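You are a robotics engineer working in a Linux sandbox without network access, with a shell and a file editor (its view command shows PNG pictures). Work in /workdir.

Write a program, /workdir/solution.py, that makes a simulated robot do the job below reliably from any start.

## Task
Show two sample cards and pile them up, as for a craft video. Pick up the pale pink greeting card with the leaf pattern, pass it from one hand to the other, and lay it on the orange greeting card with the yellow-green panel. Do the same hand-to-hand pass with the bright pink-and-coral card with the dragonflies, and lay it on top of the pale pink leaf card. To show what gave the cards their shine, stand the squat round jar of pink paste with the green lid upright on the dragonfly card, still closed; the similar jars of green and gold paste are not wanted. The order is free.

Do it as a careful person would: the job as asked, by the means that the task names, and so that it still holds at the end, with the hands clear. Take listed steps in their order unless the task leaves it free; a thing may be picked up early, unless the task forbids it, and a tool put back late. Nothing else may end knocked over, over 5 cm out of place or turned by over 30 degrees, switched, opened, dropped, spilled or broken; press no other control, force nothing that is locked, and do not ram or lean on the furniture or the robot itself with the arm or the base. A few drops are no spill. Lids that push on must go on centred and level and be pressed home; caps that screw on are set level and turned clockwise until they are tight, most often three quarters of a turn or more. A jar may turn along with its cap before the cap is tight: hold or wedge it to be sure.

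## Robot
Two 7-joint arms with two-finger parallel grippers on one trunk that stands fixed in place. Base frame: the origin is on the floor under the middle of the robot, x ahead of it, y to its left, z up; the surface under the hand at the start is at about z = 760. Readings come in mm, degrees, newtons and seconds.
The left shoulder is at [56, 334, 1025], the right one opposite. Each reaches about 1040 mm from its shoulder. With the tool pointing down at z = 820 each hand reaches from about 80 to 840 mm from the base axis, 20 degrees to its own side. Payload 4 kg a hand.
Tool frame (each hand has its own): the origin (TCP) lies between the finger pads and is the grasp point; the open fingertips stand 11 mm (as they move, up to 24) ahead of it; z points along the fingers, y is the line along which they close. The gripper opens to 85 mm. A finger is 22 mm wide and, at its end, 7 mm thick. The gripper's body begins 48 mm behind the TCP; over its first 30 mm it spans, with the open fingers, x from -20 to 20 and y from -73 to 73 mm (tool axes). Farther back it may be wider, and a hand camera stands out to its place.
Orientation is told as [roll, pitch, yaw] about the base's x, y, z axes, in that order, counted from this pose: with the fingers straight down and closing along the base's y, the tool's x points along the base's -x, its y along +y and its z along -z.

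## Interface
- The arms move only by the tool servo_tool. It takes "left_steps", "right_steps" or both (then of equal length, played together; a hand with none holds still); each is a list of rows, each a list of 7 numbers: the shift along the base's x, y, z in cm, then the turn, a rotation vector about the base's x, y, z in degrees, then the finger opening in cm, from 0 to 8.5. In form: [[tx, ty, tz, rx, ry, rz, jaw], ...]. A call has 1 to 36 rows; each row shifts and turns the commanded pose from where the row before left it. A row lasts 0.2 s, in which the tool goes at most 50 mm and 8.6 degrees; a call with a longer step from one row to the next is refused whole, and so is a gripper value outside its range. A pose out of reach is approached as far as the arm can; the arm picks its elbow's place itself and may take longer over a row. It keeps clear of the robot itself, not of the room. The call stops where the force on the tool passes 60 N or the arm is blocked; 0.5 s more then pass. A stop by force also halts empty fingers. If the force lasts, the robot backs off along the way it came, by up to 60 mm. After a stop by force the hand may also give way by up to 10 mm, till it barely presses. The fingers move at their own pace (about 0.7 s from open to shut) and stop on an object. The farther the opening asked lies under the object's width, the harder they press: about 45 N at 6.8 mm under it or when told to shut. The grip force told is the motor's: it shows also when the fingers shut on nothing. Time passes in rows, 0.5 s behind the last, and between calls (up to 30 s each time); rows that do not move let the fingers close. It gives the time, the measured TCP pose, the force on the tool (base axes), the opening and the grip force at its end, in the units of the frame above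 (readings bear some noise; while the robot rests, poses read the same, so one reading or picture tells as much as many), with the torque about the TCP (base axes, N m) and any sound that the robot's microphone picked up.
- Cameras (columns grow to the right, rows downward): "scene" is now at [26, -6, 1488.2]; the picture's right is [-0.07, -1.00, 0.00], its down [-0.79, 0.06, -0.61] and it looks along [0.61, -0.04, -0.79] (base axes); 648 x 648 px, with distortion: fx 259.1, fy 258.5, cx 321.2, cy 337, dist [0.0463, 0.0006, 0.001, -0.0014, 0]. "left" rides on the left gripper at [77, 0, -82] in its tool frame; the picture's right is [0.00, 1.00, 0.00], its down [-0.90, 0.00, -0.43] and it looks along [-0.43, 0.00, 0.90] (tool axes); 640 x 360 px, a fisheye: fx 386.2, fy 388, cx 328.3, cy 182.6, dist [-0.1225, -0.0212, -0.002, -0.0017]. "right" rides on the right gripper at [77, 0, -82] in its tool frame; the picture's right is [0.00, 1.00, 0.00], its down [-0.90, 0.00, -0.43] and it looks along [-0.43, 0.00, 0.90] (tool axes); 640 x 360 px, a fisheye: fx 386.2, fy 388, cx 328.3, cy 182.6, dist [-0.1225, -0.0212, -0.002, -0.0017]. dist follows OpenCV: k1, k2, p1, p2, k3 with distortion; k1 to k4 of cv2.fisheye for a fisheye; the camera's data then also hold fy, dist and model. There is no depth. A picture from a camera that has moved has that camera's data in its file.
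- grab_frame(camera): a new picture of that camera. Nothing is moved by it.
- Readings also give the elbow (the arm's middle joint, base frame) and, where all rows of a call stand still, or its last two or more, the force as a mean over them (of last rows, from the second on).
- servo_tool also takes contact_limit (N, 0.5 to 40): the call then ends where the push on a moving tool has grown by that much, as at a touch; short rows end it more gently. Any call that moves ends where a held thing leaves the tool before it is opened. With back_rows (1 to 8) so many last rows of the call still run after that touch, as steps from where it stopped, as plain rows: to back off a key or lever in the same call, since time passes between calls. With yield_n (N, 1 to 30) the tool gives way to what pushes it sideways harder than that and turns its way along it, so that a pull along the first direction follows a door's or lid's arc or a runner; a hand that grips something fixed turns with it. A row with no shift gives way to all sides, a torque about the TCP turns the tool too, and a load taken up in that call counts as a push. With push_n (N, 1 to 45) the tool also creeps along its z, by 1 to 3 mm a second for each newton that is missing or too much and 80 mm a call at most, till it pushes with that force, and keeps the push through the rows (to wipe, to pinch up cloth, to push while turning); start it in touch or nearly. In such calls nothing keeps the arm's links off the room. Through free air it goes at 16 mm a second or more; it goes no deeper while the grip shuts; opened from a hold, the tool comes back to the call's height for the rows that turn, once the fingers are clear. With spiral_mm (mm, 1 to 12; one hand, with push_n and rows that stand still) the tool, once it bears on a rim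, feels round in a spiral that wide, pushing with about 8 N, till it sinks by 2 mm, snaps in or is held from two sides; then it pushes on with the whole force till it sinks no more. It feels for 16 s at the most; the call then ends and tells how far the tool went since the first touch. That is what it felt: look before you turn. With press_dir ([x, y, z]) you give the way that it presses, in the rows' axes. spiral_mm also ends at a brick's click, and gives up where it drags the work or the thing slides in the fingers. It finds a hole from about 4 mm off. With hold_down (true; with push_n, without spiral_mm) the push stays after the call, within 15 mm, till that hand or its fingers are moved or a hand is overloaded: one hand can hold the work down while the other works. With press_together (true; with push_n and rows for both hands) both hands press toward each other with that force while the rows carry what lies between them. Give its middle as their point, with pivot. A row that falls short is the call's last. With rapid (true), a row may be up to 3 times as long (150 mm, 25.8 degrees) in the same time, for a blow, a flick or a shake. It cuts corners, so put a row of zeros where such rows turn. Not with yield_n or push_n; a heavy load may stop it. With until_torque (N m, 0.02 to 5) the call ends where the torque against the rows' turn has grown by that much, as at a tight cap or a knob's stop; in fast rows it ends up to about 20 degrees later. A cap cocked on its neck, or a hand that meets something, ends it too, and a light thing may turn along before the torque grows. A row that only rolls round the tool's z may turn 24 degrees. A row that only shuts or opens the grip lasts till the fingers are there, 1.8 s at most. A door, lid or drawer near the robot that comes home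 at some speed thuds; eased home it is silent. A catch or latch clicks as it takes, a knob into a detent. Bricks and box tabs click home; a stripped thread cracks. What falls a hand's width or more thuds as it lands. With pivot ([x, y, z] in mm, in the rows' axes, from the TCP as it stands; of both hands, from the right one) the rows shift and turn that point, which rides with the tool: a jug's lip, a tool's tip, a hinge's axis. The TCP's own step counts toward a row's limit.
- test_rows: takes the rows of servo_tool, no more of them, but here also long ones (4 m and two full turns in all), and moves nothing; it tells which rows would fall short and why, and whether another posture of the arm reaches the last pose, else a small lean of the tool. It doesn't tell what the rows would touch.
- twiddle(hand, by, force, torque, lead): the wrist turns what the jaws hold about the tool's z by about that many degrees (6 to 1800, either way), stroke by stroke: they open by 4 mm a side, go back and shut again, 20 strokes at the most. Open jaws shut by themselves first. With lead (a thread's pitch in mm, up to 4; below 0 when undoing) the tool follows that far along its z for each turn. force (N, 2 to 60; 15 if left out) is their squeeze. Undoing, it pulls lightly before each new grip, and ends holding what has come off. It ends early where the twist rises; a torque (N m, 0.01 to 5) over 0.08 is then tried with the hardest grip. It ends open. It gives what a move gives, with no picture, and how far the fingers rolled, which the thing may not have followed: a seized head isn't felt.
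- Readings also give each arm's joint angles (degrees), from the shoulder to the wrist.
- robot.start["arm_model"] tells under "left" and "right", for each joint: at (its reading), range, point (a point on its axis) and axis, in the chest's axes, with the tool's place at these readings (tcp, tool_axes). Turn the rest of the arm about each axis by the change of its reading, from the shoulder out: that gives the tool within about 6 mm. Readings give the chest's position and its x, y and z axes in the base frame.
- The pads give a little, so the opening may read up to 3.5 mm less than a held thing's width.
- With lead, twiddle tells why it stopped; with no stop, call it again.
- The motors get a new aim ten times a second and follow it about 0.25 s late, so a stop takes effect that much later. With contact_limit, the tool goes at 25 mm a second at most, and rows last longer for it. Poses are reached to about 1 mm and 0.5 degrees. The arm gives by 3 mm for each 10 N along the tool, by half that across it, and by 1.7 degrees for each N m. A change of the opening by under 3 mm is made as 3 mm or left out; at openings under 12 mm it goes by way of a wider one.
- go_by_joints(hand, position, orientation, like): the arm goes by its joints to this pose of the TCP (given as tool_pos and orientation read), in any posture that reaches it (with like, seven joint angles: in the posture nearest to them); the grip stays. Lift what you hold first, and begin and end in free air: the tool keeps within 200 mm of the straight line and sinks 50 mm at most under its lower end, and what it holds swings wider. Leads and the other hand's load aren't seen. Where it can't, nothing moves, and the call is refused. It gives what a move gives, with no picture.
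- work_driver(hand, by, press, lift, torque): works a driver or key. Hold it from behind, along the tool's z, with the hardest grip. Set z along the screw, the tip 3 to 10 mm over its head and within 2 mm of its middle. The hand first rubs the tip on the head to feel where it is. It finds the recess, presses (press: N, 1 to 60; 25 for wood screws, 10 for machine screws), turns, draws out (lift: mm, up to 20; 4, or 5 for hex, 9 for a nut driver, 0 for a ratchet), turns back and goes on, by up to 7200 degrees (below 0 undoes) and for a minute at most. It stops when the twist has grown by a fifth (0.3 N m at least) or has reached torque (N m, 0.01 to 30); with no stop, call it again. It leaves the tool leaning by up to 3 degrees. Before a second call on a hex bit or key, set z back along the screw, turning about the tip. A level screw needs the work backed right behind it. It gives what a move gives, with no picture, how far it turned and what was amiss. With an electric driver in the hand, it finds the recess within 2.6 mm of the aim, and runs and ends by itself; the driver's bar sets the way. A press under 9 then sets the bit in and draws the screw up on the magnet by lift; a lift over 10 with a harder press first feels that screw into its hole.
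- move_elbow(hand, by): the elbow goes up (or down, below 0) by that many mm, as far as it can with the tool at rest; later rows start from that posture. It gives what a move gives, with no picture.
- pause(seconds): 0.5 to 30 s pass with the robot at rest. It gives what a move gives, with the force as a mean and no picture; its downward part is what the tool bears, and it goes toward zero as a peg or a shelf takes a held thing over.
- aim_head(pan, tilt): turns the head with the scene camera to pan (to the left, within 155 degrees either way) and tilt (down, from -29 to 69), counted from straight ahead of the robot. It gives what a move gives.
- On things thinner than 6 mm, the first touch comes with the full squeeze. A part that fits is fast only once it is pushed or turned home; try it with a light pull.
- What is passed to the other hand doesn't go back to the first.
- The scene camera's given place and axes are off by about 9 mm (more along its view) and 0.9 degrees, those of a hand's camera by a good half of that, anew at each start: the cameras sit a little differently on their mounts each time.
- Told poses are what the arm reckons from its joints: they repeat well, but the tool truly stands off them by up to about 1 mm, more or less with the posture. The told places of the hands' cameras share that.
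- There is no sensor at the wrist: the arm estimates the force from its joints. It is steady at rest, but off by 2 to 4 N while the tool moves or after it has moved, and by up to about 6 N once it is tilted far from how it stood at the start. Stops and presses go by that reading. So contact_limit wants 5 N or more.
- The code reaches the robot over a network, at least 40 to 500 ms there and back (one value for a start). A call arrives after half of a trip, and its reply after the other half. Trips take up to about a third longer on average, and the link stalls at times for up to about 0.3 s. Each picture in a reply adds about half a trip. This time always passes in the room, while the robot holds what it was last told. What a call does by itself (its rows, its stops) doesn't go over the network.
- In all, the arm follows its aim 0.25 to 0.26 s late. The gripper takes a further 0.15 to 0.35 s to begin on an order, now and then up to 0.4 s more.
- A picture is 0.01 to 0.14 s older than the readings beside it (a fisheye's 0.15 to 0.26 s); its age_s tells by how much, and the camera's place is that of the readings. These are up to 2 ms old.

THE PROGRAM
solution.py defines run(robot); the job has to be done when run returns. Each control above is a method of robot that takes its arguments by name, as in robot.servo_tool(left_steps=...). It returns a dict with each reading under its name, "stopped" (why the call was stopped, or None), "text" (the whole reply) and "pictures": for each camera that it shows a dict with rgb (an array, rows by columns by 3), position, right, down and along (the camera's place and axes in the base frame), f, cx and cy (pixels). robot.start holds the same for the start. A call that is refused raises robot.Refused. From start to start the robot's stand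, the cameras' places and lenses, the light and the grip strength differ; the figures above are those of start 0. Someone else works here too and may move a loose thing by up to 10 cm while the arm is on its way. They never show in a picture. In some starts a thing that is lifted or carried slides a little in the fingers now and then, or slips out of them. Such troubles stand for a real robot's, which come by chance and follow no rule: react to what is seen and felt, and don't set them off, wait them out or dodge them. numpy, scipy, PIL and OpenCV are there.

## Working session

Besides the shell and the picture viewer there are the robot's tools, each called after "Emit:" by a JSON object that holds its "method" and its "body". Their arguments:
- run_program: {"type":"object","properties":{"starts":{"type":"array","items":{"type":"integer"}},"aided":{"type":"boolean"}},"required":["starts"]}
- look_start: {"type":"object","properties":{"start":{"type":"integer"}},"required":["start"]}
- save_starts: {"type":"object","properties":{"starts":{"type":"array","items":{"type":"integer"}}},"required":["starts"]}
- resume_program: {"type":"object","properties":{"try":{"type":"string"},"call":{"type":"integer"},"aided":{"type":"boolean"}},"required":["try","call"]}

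Start 0 reads:
time_s: 0.0
left_tool_pos: [459.3, 291.6, 1039.9]
left_orientation: [-0.1, -0.1, 0.0]
left_ft_force: [0.0, 0.0, 0.0]
left_ft_torque: [0.0, 0.0, 0.0]
left_finger_gap: 85.1
left_grasp_force: 0.0
left_joint angles: [-40.8, 28.1, -70.7, 90.7, 26.8, 80.3, 147.7]
left_elbow: [200.1, 463.0, 1399.0]
right_tool_pos: [530.4, -117.5, 1006.4]
right_orientation: [0.1, 0.0, 0.0]
right_ft_force: [0.0, 0.0, 0.0]
right_ft_torque: [0.0, 0.0, 0.0]
right_finger_gap: 85.1
right_grasp_force: 0.0
right_joint angles: [5.4, 34.1, -34.0, 72.5, 18.6, 78.7, 141.6]
right_elbow: [293.1, -314.0, 1375.2]
chest position: [0.1, 0.1, 1024.8]
chest axes: [[1.0, -0.0002, 0.0], [0.0002, 1.0, 0.0], [0.0, 0.0, 1.0]]
head pan, tilt: [-4.2, 52.6]
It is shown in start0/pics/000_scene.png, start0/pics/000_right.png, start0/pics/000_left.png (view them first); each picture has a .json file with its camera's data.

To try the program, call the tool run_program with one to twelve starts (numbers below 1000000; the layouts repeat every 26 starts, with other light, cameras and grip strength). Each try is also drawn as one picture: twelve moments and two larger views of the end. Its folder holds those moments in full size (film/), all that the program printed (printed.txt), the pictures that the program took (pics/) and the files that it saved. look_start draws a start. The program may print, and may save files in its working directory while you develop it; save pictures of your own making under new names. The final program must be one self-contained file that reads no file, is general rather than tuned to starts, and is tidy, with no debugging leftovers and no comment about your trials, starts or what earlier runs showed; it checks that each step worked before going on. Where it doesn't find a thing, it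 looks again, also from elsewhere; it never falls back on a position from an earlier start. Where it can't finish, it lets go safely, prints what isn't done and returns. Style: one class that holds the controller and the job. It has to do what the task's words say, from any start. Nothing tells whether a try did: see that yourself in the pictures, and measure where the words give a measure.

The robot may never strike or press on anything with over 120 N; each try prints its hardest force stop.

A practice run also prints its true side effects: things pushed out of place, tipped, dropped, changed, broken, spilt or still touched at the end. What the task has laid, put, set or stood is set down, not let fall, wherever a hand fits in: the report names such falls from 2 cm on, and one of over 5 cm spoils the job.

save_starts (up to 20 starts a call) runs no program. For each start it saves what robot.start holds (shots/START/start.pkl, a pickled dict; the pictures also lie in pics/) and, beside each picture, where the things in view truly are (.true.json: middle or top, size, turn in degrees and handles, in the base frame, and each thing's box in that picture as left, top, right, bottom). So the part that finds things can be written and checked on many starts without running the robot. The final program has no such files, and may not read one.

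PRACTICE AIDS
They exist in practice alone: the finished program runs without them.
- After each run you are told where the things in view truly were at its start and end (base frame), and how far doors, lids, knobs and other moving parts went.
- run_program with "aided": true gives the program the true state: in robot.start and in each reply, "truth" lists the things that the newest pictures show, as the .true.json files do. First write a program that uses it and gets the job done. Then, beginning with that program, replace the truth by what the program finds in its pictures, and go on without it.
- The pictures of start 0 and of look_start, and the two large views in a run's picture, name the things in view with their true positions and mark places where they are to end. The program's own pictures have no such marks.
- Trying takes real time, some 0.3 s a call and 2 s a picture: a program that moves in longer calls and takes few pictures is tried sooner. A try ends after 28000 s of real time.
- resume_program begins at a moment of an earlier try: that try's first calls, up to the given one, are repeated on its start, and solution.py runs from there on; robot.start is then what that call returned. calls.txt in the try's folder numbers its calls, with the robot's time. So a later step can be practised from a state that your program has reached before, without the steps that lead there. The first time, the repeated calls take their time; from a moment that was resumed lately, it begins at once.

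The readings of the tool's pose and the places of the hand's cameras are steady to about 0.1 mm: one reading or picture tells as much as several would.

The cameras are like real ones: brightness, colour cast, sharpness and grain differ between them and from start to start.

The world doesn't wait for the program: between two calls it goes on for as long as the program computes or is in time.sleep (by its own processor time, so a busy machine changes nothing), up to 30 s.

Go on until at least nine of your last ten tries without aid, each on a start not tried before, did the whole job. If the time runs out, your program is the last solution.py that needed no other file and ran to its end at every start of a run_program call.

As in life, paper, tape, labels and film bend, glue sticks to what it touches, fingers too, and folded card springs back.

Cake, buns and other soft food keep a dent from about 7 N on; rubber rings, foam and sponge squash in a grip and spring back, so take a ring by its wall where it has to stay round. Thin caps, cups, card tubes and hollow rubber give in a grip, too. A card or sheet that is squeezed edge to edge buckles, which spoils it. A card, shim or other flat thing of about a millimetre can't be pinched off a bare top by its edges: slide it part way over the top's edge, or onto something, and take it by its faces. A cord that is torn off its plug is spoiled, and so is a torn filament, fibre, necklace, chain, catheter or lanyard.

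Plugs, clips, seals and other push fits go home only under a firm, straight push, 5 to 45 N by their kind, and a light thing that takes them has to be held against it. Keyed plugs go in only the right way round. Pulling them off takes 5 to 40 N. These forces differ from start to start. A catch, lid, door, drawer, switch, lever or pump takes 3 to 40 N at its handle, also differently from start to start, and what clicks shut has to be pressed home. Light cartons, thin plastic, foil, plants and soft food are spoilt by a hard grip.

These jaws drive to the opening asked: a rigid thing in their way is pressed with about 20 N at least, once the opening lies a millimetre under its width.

```bash
cd /workdir; ls -laR . | head -50; cat start0/pics/*.json; nproc; free -g; python3 -c "import cv2, numpy, scipy; print(cv2.__version__, numpy.__version__, scipy.__version__)"
```

```text
.:
total 16
drwxr-xr-x  4 agent agent 4096 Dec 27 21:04 .
drwxr-xr-x 22 root  root  4096 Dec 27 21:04 ..
drwxr-xr-x  2 agent agent 4096 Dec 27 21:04 pics
drwxr-xr-x  3 agent agent 4096 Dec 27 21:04 start0

./pics:
total 8
drwxr-xr-x 2 agent agent 4096 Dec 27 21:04 .
drwxr-xr-x 4 agent agent 4096 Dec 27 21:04 ..

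./start0:
total 12
drwxr-xr-x 3 agent agent 4096 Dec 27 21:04 .
drwxr-xr-x 4 agent agent 4096 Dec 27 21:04 ..
drwxr-xr-x 2 agent agent 4096 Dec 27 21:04 pics

./start0/pics:
total 1212
drwxr-xr-x 2 agent agent   4096 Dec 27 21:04 .
drwxr-xr-x 3 agent agent   4096 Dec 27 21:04 ..
-rw-r--r-- 1 agent agent    272 Jan  1  1970 000_left.json
-rw-r--r-- 1 agent agent 312754 Jan  1  1970 000_left.png
-rw-r--r-- 1 agent agent    272 Jan  1  1970 000_right.json
-rw-r--r-- 1 agent agent 366352 Jan  1  1970 000_right.png
-rw-r--r-- 1 agent agent    272 Jan  1  1970 000_scene.json
-rw-r--r-- 1 agent agent 533040 Jan  1  1970 000_scene.png
{"position": [382.4, 292.1, 1120.5], "right": [-0.0016, 1.0, -0.0013], "down": [0.9016, 0.002, 0.4326], "along": [0.4326, -0.0004, -0.9016], "f": 386.2, "cx": 328.3, "cy": 182.6, "fy": 388.0, "dist": [-0.1225, -0.0212, -0.002, -0.0017], "model": "fisheye", "age_s": 0.225}{"position": [453.5, -117.6, 1088.2], "right": [-0.0012, 1.0, 0.0008], "down": [0.9025, 0.0007, 0.4308], "along": [0.4308, 0.0013, -0.9025], "f": 386.2, "cx": 328.3, "cy": 182.6, "fy": 388.0, "dist": [-0.1225, -0.0212, -0.002, -0.0017], "model": "fisheye", "age_s": 0.184}{"position": [26.0, -6.0, 1488.2], "right": [-0.0731, -0.9973, 0.0], "down": [-0.7927, 0.0581, -0.6069], "along": [0.6053, -0.0444, -0.7948], "f": 259.1, "cx": 321.2, "cy": 337.0, "fy": 258.5, "dist": [0.0463, 0.0006, 0.001, -0.0014, 0], "model": "radial", "age_s": 0.053}2
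               total        used        free      shared  buff/cache   available
Mem:               3           0           3           0           0           3
Swap:              0           0           0
4.12.0 2.3.5 1.16.1
```

View /workdir/start0/pics/000_scene.png

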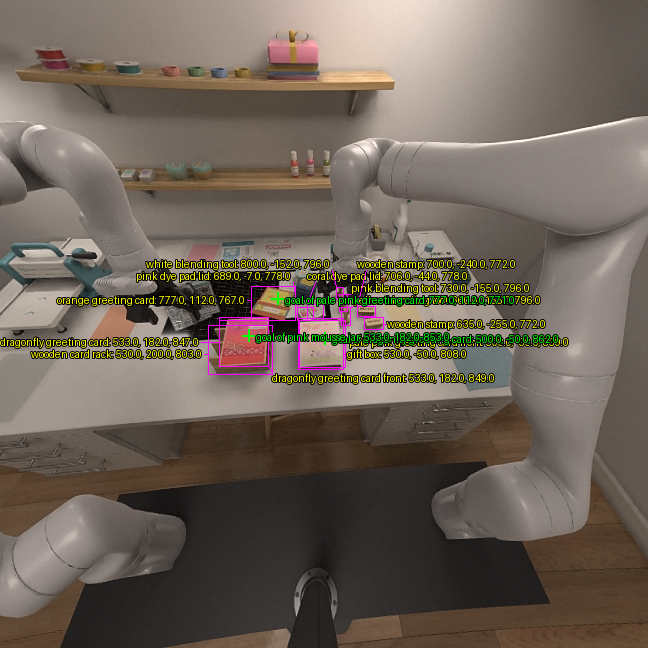

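View /workdir/start0/pics/000_right.png

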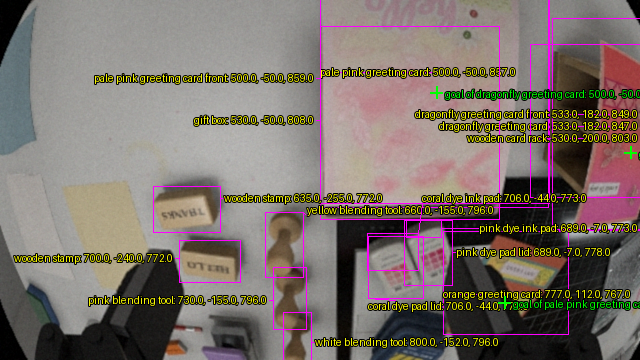

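View /workdir/start0/pics/000_left.png

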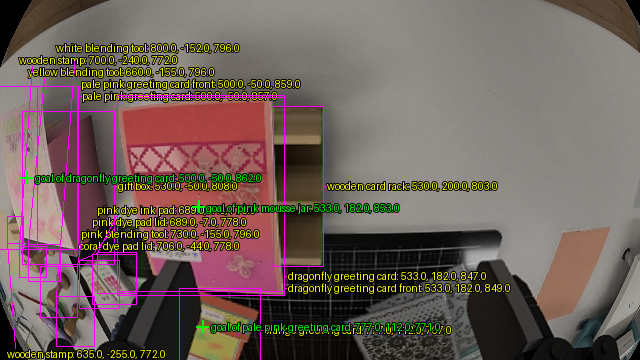

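Emit:
{"method": "save_starts", "body": {"starts": [0,1,2,3,4,5,6,7,8,9,10,11,12,13,14,15,16,17,18,19]}}

```text
shots/0: start.pkl, pics/000_scene.true.json, pics/000_right.true.json, pics/000_left.true.json
shots/1: start.pkl, pics/000_scene.true.json, pics/000_right.true.json, pics/000_left.true.json
shots/2: start.pkl, pics/000_scene.true.json, pics/000_right.true.json, pics/000_left.true.json
shots/3: start.pkl, pics/000_scene.true.json, pics/000_right.true.json, pics/000_left.true.json
shots/4: start.pkl, pics/000_scene.true.json, pics/000_right.true.json, pics/000_left.true.json
shots/5: start.pkl, pics/000_scene.true.json, pics/000_right.true.json, pics/000_left.true.json
shots/6: start.pkl, pics/000_scene.true.json, pics/000_right.true.json, pics/000_left.true.json
shots/7: start.pkl, pics/000_scene.true.json, pics/000_right.true.json, pics/000_left.true.json
shots/8: start.pkl, pics/000_scene.true.json, pics/000_right.true.json, pics/000_left.true.json
shots/9: start.pkl, pics/000_scene.true.json, pics/000_right.true.json, pics/000_left.true.json
shots/10: start.pkl, pics/000_scene.true.json, pics/000_right.true.json, pics/000_left.true.json
shots/11: start.pkl, pics/000_scene.true.json, pics/000_right.true.json, pics/000_left.true.json
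shots/12: start.pkl, pics/000_scene.true.json, pics/000_right.true.json, pics/000_left.true.json
shots/13: start.pkl, pics/000_scene.true.json, pics/000_right.true.json, pics/000_left.true.json
shots/14: start.pkl, pics/000_scene.true.json, pics/000_right.true.json, pics/000_left.true.json
shots/15: start.pkl, pics/000_scene.true.json, pics/000_right.true.json, pics/000_left.true.json
shots/16: start.pkl, pics/000_scene.true.json, pics/000_right.true.json, pics/000_left.true.json
shots/17: start.pkl, pics/000_scene.true.json, pics/000_right.true.json, pics/000_left.true.json
shots/18: start.pkl, pics/000_scene.true.json, pics/000_right.true.json, pics/000_left.true.json
shots/19: start.pkl, pics/000_scene.true.json, pics/000_right.true.json, pics/000_left.true.json
```

Emit:
{"method": "save_starts", "body": {"starts": [20,21,22,23,24,25,26,27,28,29,30,31,32,33,34,35,36,37,38,39]}}

```text
shots/20: start.pkl, pics/000_scene.true.json, pics/000_right.true.json, pics/000_left.true.json
shots/21: start.pkl, pics/000_scene.true.json, pics/000_right.true.json, pics/000_left.true.json
shots/22: start.pkl, pics/000_scene.true.json, pics/000_right.true.json, pics/000_left.true.json
shots/23: start.pkl, pics/000_scene.true.json, pics/000_right.true.json, pics/000_left.true.json
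shots/24: start.pkl, pics/000_scene.true.json, pics/000_right.true.json, pics/000_left.true.json
shots/25: start.pkl, pics/000_scene.true.json, pics/000_right.true.json, pics/000_left.true.json
shots/26: start.pkl, pics/000_scene.true.json, pics/000_right.true.json, pics/000_left.true.json
shots/27: start.pkl, pics/000_scene.true.json, pics/000_right.true.json, pics/000_left.true.json
shots/28: start.pkl, pics/000_scene.true.json, pics/000_right.true.json, pics/000_left.true.json
shots/29: start.pkl, pics/000_scene.true.json, pics/000_right.true.json, pics/000_left.true.json
shots/30: start.pkl, pics/000_scene.true.json, pics/000_right.true.json, pics/000_left.true.json
shots/31: start.pkl, pics/000_scene.true.json, pics/000_right.true.json, pics/000_left.true.json
shots/32: start.pkl, pics/000_scene.true.json, pics/000_right.true.json, pics/000_left.true.json
shots/33: start.pkl, pics/000_scene.true.json, pics/000_right.true.json, pics/000_left.true.json
shots/34: start.pkl, pics/000_scene.true.json, pics/000_right.true.json, pics/000_left.true.json
shots/35: start.pkl, pics/000_scene.true.json, pics/000_right.true.json, pics/000_left.true.json
shots/36: start.pkl, pics/000_scene.true.json, pics/000_right.true.json, pics/000_left.true.json
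shots/37: start.pkl, pics/000_scene.true.json, pics/000_right.true.json, pics/000_left.true.json
shots/38: start.pkl, pics/000_scene.true.json, pics/000_right.true.json, pics/000_left.true.json
shots/39: start.pkl, pics/000_scene.true.json, pics/000_right.true.json, pics/000_left.true.json
```

```bash
cd /workdir; ls -R shots/0; python3 -c "
import pickle,json
s=pickle.load(open('shots/0/start.pkl','rb'))
for k,v in s.items():
    if k=='pictures':
        for c,p in v.items(): print(c,{a:(b.shape if a=='rgb' else b) for a,b in p.items()})
    else: print(k,':',v)
for c in ['scene','right','left']:
    t=json.load(open(f'shots/0/pics/000_{c}.true.json'))
    print(c, type(t))
    for x in (t if isinstance(t,list) else t.items()): print('  ',x)
"
```

```text
shots/0:
pics
start.pkl

shots/0/pics:
000_left.json
000_left.png
000_left.true.json
000_right.json
000_right.png
000_right.true.json
000_scene.json
000_scene.png
000_scene.true.json
stopped : None
text : time_s: 0.0
left_tool_pos: [459.3, 291.6, 1039.9]
left_orientation: [-0.1, -0.1, 0.0]
left_ft_force: [0.0, 0.0, 0.0]
left_ft_torque: [0.0, 0.0, 0.0]
left_finger_gap: 85.1
left_grasp_force: 0.0
left_joint angles: [-40.8, 28.1, -70.7, 90.7, 26.8, 80.3, 147.7]
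left_elbow: [200.1, 463.0, 1399.0]
right_tool_pos: [530.4, -117.5, 1006.4]
right_orientation: [0.1, 0.0, 0.0]
right_ft_force: [0.0, 0.0, 0.0]
right_ft_torque: [0.0, 0.0, 0.0]
right_finger_gap: 85.1
right_grasp_force: 0.0
right_joint angles: [5.4, 34.1, -34.0, 72.5, 18.6, 78.7, 141.6]
right_elbow: [293.1, -314.0, 1375.2]
chest position: [0.1, 0.1, 1024.8]
chest axes: [[1.0, -0.0002, 0.0], [0.0002, 1.0, 0.0], [0.0, 0.0, 1.0]]
head pan, tilt: [-4.2, 52.6]
time_s : 0.0
left_tool_pos : [459.3, 291.6, 1039.9]
left_orientation : [-0.1, -0.1, 0.0]
left_ft_force : [0.0, 0.0, 0.0]
left_ft_torque : [0.0, 0.0, 0.0]
left_finger_gap : 85.1
left_grasp_force : 0.0
left_joint angles : [-40.8, 28.1, -70.7, 90.7, 26.8, 80.3, 147.7]
left_elbow : [200.1, 463.0, 1399.0]
right_tool_pos : [530.4, -117.5, 1006.4]
right_orientation : [0.1, 0.0, 0.0]
right_ft_force : [0.0, 0.0, 0.0]
right_ft_torque : [0.0, 0.0, 0.0]
right_finger_gap : 85.1
right_grasp_force : 0.0
right_joint angles : [5.4, 34.1, -34.0, 72.5, 18.6, 78.7, 141.6]
right_elbow : [293.1, -314.0, 1375.2]
chest position : [0.1, 0.1, 1024.8]
chest axes : [[1.0, -0.0002, 0.0], [0.0002, 1.0, 0.0], [0.0, 0.0, 1.0]]
head pan, tilt : [-4.2, 52.6]
scene {'position': array([  26. ,   -6. , 1488.2]), 'right': array([-0.0731, -0.9973,  0.    ]), 'down': array([-0.7927,  0.0581, -0.6069]), 'along': array([ 0.6053, -0.0444, -0.7948]), 'f': 259.1, 'cx': 321.2, 'cy': 337.0, 'fy': 258.5, 'dist': array([ 0.0463,  0.0006,  0.001 , -0.0014,  0.    ]), 'model': 'radial', 'age_s': 0.053, 'rgb': (648, 648, 3)}
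right {'position': array([ 453.5, -117.6, 1088.2]), 'right': array([-1.2e-03,  1.0e+00,  8.0e-04]), 'down': array([9.025e-01, 7.000e-04, 4.308e-01]), 'along': array([ 0.4308,  0.0013, -0.9025]), 'f': 386.2, 'cx': 328.3, 'cy': 182.6, 'fy': 388.0, 'dist': array([-0.1225, -0.0212, -0.002 , -0.0017]), 'model': 'fisheye', 'age_s': 0.184, 'rgb': (360, 640, 3)}
left {'position': array([ 382.4,  292.1, 1120.5]), 'right': array([-0.0016,  1.    , -0.0013]), 'down': array([0.9016, 0.002 , 0.4326]), 'along': array([ 4.326e-01, -4.000e-04, -9.016e-01]), 'f': 386.2, 'cx': 328.3, 'cy': 182.6, 'fy': 388.0, 'dist': array([-0.1225, -0.0212, -0.002 , -0.0017]), 'model': 'fisheye', 'age_s': 0.225, 'rgb': (360, 640, 3)}
arm_model : {'left': {'at': [-40.81, 28.07, -70.69, 90.7, 26.76, 80.29, 147.65], 'range': [[-175.0, 175.0], [-126.0, 126.0], [-175.0, 175.0], [2.0, 145.0], [-175.0, 175.0], [-117.0, 117.0], [-175.0, 175.0]], 'point': [[60.0, 330.0, -128.4], [56.5, 334.1, 0.0], [127.2, 403.6, 185.6], [199.5, 463.2, 374.1], [370.6, 348.3, 342.2], [458.7, 292.3, 324.6], [458.9, 291.9, 157.2]], 'axis': [[0.0, 0.0, -1.0], [-0.6536, 0.7569, 0.0], [0.3561, 0.3075, 0.8824], [0.4141, 0.7946, -0.4441], [0.8332, -0.5273, -0.1664], [0.5347, 0.845, -0.0002], [0.0018, -0.0013, -1.0]], 'slides': [False, False, False, False, False, False, False], 'tcp': [459.2, 291.7, 15.1], 'tool_axes': [[-1.0, -0.0004, -0.0018], [-0.0004, 1.0, -0.0014], [0.0018, -0.0013, -1.0]]}, 'right': {'at': [5.44, 34.11, -34.02, 72.53, 18.6, 78.73, 141.6], 'range': [[-175.0, 175.0], [-126.0, 126.0], [-175.0, 175.0], [2.0, 145.0], [-175.0, 175.0], [-117.0, 117.0], [-175.0, 175.0]], 'point': [[60.0, -330.0, -128.4], [60.5, -335.4, 0.0], [178.6, -330.5, 174.2], [292.6, -314.3, 350.4], [449.3, -182.3, 311.7], [530.6, -117.7, 291.1], [530.5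, -117.4, 123.6]], 'axis': [[0.0, 0.0, 1.0], [-0.0949, 0.9955, 0.0], [-0.5583, -0.0532, -0.8279], [-0.5397, 0.7812, 0.3138], [-0.7686, -0.6093, 0.1949], [-0.6211, 0.7837, 0.0009], [0.0002, -0.001, 1.0]], 'slides': [False, False, False, False, False, False, False], 'tcp': [530.5, -117.2, -18.4], 'tool_axes': [[-1.0, 0.0001, 0.0002], [0.0001, 1.0, 0.001], [-0.0002, 0.001, -1.0]]}}
scene <class 'dict'>
   ('time_s', 0.0)
   ('things', [{'name': 'pale pink greeting card', 'centre': [500.0, -50.0, 857.0], 'size': [129.0, 169.0, 1.0], 'yaw': -90.0, 'tilt': 0, 'foot_top_z': [857.0, 858.0]}, {'name': 'orange greeting card', 'centre': [777.0, 112.0, 767.0], 'size': [127.0, 157.0, 2.0], 'yaw': -111.0, 'tilt': 0, 'foot_top_z': [766.0, 768.0], 'box': [251, 286, 295, 320]}, {'name': 'dragonfly greeting card', 'centre': [533.0, 182.0, 847.0], 'size': [133.0, 181.0, 1.0], 'yaw': -90.0, 'tilt': 0, 'foot_top_z': [847.0, 848.0], 'box': [219, 320, 268, 366]}, {'name': 'pale pink greeting card front', 'centre': [500.0, -50.0, 859.0], 'handles': [[500.0, -115.0, 859.0]], 'moves': 'turns', 'axis': [-1.0, 0.0, 0.0], 'pivot': [500.0, 14.0, 858.0], 'now': -0.0, 'shut_open': [0.0, 178.0], 'box': [299, 320, 345, 367]}, {'name': 'gift box', 'centre': [530.0, -50.0, 808.0], 'size': [131.0, 131.0, 97.0], 'yaw': -90.0, 'tilt': 0, 'foot_top_z': [760.0, 857.0], 'box': [298, 318, 343, 369]}, {'name': 'dragonfly greeting card front', 'centre': [533.0, 182.0, 849.0], 'handles': [[533.0, 116.0, 849.0]], 'moves': 'turns', 'axis': [-1.0, 0.0, 0.0], 'pivot': [533.0, 249.0, 848.0], 'now': -0.0, 'shut_open': [0.0, 178.0], 'box': [219, 317, 268, 366]}, {'name': 'yellow blending tool', 'centre': [660.0, -155.0, 796.0], 'size': [32.0, 32.0, 73.0], 'yaw': -90.0, 'tilt': 0, 'foot_top_z': [760.0, 833.0], 'box': [341,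 307, 350, 325]}, {'name': 'wooden card rack', 'centre': [530.0, 200.0, 803.0], 'size': [170.0, 120.0, 87.0], 'yaw': -90.0, 'tilt': 0, 'foot_top_z': [760.0, 847.0], 'box': [208, 325, 272, 374]}, {'name': 'wooden stamp', 'centre': [635.0, -255.0, 772.0], 'size': [62.0, 34.0, 25.0], 'yaw': -82.0, 'tilt': 0, 'foot_top_z': [760.0, 785.0], 'box': [364, 317, 383, 329]}, {'name': 'coral dye pad lid', 'centre': [706.0, -44.0, 778.0], 'size': [39.0, 68.0, 12.0], 'yaw': -66.0, 'tilt': 0, 'foot_top_z': [772.0, 784.0], 'box': [307, 304, 323, 320]}, {'name': 'pink blending tool', 'centre': [730.0, -155.0, 796.0], 'size': [32.0, 32.0, 73.0], 'yaw': -90.0, 'tilt': 0, 'foot_top_z': [760.0, 833.0], 'box': [339, 294, 347, 311]}, {'name': 'pink dye pad lid', 'centre': [689.0, -7.0, 778.0], 'size': [39.0, 68.0, 12.0], 'yaw': -66.0, 'tilt': 0, 'foot_top_z': [772.0, 784.0], 'box': [297, 307, 313, 320]}, {'name': 'coral dye ink pad', 'centre': [706.0, -44.0, 773.0], 'size': [39.0, 67.0, 13.0], 'yaw': -66.0, 'tilt': 0, 'foot_top_z': [766.0, 779.0]}, {'name': 'pink dye ink pad', 'centre': [689.0, -7.0, 773.0], 'size': [39.0, 67.0, 13.0], 'yaw': -66.0, 'tilt': 0, 'foot_top_z': [766.0, 779.0]}, {'name': 'wooden stamp', 'centre': [700.0, -240.0, 772.0], 'size': [62.0, 34.0, 25.0], 'yaw': -96.0, 'tilt': 0, 'foot_top_z': [760.0, 785.0], 'box': [357, 306, 375, 316]}, {'name': 'white blending tool', 'centre': [800.0, -152.0, 796.0], 'size': [32.0, 32.0, 73.0], 'yaw': -90.0, 'tilt': 0, 'foot_top_z': [760.0, 833.0], 'box': [336, 287, 343, 298]}])
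right <class 'dict'>
   ('time_s', 0.0)
   ('things', [{'name': 'pale pink greeting card', 'centre': [500.0, -50.0, 857.0], 'size': [129.0, 169.0, 1.0], 'yaw': -90.0, 'tilt': 0, 'foot_top_z': [857.0, 858.0], 'box': [320, -53, 549, 203]}, {'name': 'orange greeting card', 'centre': [777.0, 112.0, 767.0], 'size': [127.0, 157.0, 2.0], 'yaw': -111.0, 'tilt': 0, 'foot_top_z': [766.0, 768.0], 'box': [443, 231, 568, 334]}, {'name': 'dragonfly greeting card', 'centre': [533.0, 182.0, 847.0], 'size': [133.0, 181.0, 1.0], 'yaw': -90.0, 'tilt': 0, 'foot_top_z': [847.0, 848.0], 'box': [552, 18, 667, 229]}, {'name': 'pale pink greeting card front', 'centre': [500.0, -50.0, 859.0], 'handles': [[500.0, -115.0, 859.0]], 'moves': 'turns', 'axis': [-1.0, 0.0, 0.0], 'pivot': [500.0, 14.0, 858.0], 'now': -0.0, 'shut_open': [0.0, 178.0], 'box': [320, -52, 548, 207]}, {'name': 'gift box', 'centre': [530.0, -50.0, 808.0], 'size': [131.0, 131.0, 97.0], 'yaw': -90.0, 'tilt': 0, 'foot_top_z': [760.0, 857.0], 'box': [320, 26, 499, 219]}, {'name': 'dragonfly greeting card front', 'centre': [533.0, 182.0, 849.0], 'handles': [[533.0, 116.0, 849.0]], 'moves': 'turns', 'axis': [-1.0, 0.0, 0.0], 'pivot': [533.0, 249.0, 848.0], 'now': -0.0, 'shut_open': [0.0, 178.0], 'box': [552, 18, 666, 230]}, {'name': 'yellow blending tool', 'centre': [660.0, -155.0, 796.0], 'size': [32.0, 32.0, 73.0], 'yaw': -90.0, 'tilt': 0, 'foot_top_z': [760.0, 833.0], 'box': [265, 212, 303, 277]}, {'name': 'wooden card rack', 'centre': [530.0, 200.0, 803.0], 'size': [170.0, 120.0, 87.0], 'yaw': -90.0, 'tilt': 0, 'foot_top_z': [760.0, 847.0], 'box': [530, 44, 669, 197]}, {'name': 'wooden stamp', 'centre': [635.0, -255.0, 772.0], 'size': [62.0, 34.0, 25.0], 'yaw': -82.0, 'tilt': 0, 'foot_top_z': [760.0, 785.0], 'box': [153, 186, 220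, 232]}, {'name': 'coral dye pad lid', 'centre': [706.0, -44.0, 778.0], 'size': [39.0, 68.0, 12.0], 'yaw': -66.0, 'tilt': 0, 'foot_top_z': [772.0, 784.0], 'box': [368, 236, 423, 298]}, {'name': 'pink blending tool', 'centre': [730.0, -155.0, 796.0], 'size': [32.0, 32.0, 73.0], 'yaw': -90.0, 'tilt': 0, 'foot_top_z': [760.0, 833.0], 'box': [273, 267, 306, 329]}, {'name': 'pink dye pad lid', 'centre': [689.0, -7.0, 778.0], 'size': [39.0, 68.0, 12.0], 'yaw': -66.0, 'tilt': 0, 'foot_top_z': [772.0, 784.0], 'box': [404, 220, 452, 285]}, {'name': 'coral dye ink pad', 'centre': [706.0, -44.0, 773.0], 'size': [39.0, 67.0, 13.0], 'yaw': -66.0, 'tilt': 0, 'foot_top_z': [766.0, 779.0], 'box': [367, 233, 418, 270]}, {'name': 'pink dye ink pad', 'centre': [689.0, -7.0, 773.0], 'size': [39.0, 67.0, 13.0], 'yaw': -66.0, 'tilt': 0, 'foot_top_z': [766.0, 779.0], 'box': [406, 219, 441, 237]}, {'name': 'wooden stamp', 'centre': [700.0, -240.0, 772.0], 'size': [62.0, 34.0, 25.0], 'yaw': -96.0, 'tilt': 0, 'foot_top_z': [760.0, 785.0], 'box': [179, 240, 240, 282]}, {'name': 'white blending tool', 'centre': [800.0, -152.0, 796.0], 'size': [32.0, 32.0, 73.0], 'yaw': -90.0, 'tilt': 0, 'foot_top_z': [760.0, 833.0], 'box': [283, 312, 311, 367]}])
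left <class 'dict'>
   ('time_s', 0.0)
   ('things', [{'name': 'pale pink greeting card', 'centre': [500.0, -50.0, 857.0], 'size': [129.0, 169.0, 1.0], 'yaw': -90.0, 'tilt': 0, 'foot_top_z': [857.0, 858.0], 'box': [37, 86, 78, 249]}, {'name': 'orange greeting card', 'centre': [777.0, 112.0, 767.0], 'size': [127.0, 157.0, 2.0], 'yaw': -111.0, 'tilt': 0, 'foot_top_z': [766.0, 768.0], 'box': [179, 288, 260, 373]}, {'name': 'dragonfly greeting card', 'centre': [533.0, 182.0, 847.0], 'size': [133.0, 181.0, 1.0], 'yaw': -90.0, 'tilt': 0, 'foot_top_z': [847.0, 848.0], 'box': [117, 95, 284, 291]}, {'name': 'pale pink greeting card front', 'centre': [500.0, -50.0, 859.0], 'handles': [[500.0, -115.0, 859.0]], 'moves': 'turns', 'axis': [-1.0, 0.0, 0.0], 'pivot': [500.0, 14.0, 858.0], 'now': -0.0, 'shut_open': [0.0, 178.0], 'box': [-4, 86, 77, 249]}, {'name': 'gift box', 'centre': [530.0, -50.0, 808.0], 'size': [131.0, 131.0, 97.0], 'yaw': -90.0, 'tilt': 0, 'foot_top_z': [760.0, 857.0], 'box': [22, 111, 114, 264]}, {'name': 'dragonfly greeting card front', 'centre': [533.0, 182.0, 849.0], 'handles': [[533.0, 116.0, 849.0]], 'moves': 'turns', 'axis': [-1.0, 0.0, 0.0], 'pivot': [533.0, 249.0, 848.0], 'now': -0.0, 'shut_open': [0.0, 178.0], 'box': [117, 97, 284, 295]}, {'name': 'yellow blending tool', 'centre': [660.0, -155.0, 796.0], 'size': [32.0, 32.0, 73.0], 'yaw': -90.0, 'tilt': 0, 'foot_top_z': [760.0, 833.0], 'box': [28, 244, 60, 281]}, {'name': 'wooden card rack', 'centre': [530.0, 200.0, 803.0], 'size': [170.0, 120.0, 87.0], 'yaw': -90.0, 'tilt': 0, 'foot_top_z': [760.0, 847.0], 'box': [273, 106, 323, 266]}, {'name': 'wooden stamp', 'centre': [635.0, -255.0, 772.0], 'size': [62.0, 34.0, 25.0], 'yaw': -82.0, 'tilt': 0, 'foot_top_z': [760.0, 785.0], 'box': [7, 216, 23, 243]}, {'name':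 'coral dye pad lid', 'centre': [706.0, -44.0, 778.0], 'size': [39.0, 68.0, 12.0], 'yaw': -66.0, 'tilt': 0, 'foot_top_z': [772.0, 784.0], 'box': [79, 260, 119, 308]}, {'name': 'pink blending tool', 'centre': [730.0, -155.0, 796.0], 'size': [32.0, 32.0, 73.0], 'yaw': -90.0, 'tilt': 0, 'foot_top_z': [760.0, 833.0], 'box': [40, 266, 77, 317]}, {'name': 'pink dye pad lid', 'centre': [689.0, -7.0, 778.0], 'size': [39.0, 68.0, 12.0], 'yaw': -66.0, 'tilt': 0, 'foot_top_z': [772.0, 784.0], 'box': [92, 254, 136, 304]}, {'name': 'coral dye ink pad', 'centre': [706.0, -44.0, 773.0], 'size': [39.0, 67.0, 13.0], 'yaw': -66.0, 'tilt': 0, 'foot_top_z': [766.0, 779.0]}, {'name': 'pink dye ink pad', 'centre': [689.0, -7.0, 773.0], 'size': [39.0, 67.0, 13.0], 'yaw': -66.0, 'tilt': 0, 'foot_top_z': [766.0, 779.0], 'box': [97, 252, 136, 293]}, {'name': 'wooden stamp', 'centre': [700.0, -240.0, 772.0], 'size': [62.0, 34.0, 25.0], 'yaw': -96.0, 'tilt': 0, 'foot_top_z': [760.0, 785.0], 'box': [19, 246, 46, 277]}, {'name': 'white blending tool', 'centre': [800.0, -152.0, 796.0], 'size': [32.0, 32.0, 73.0], 'yaw': -90.0, 'tilt': 0, 'foot_top_z': [760.0, 833.0], 'box': [56, 296, 94, 346]}])
```

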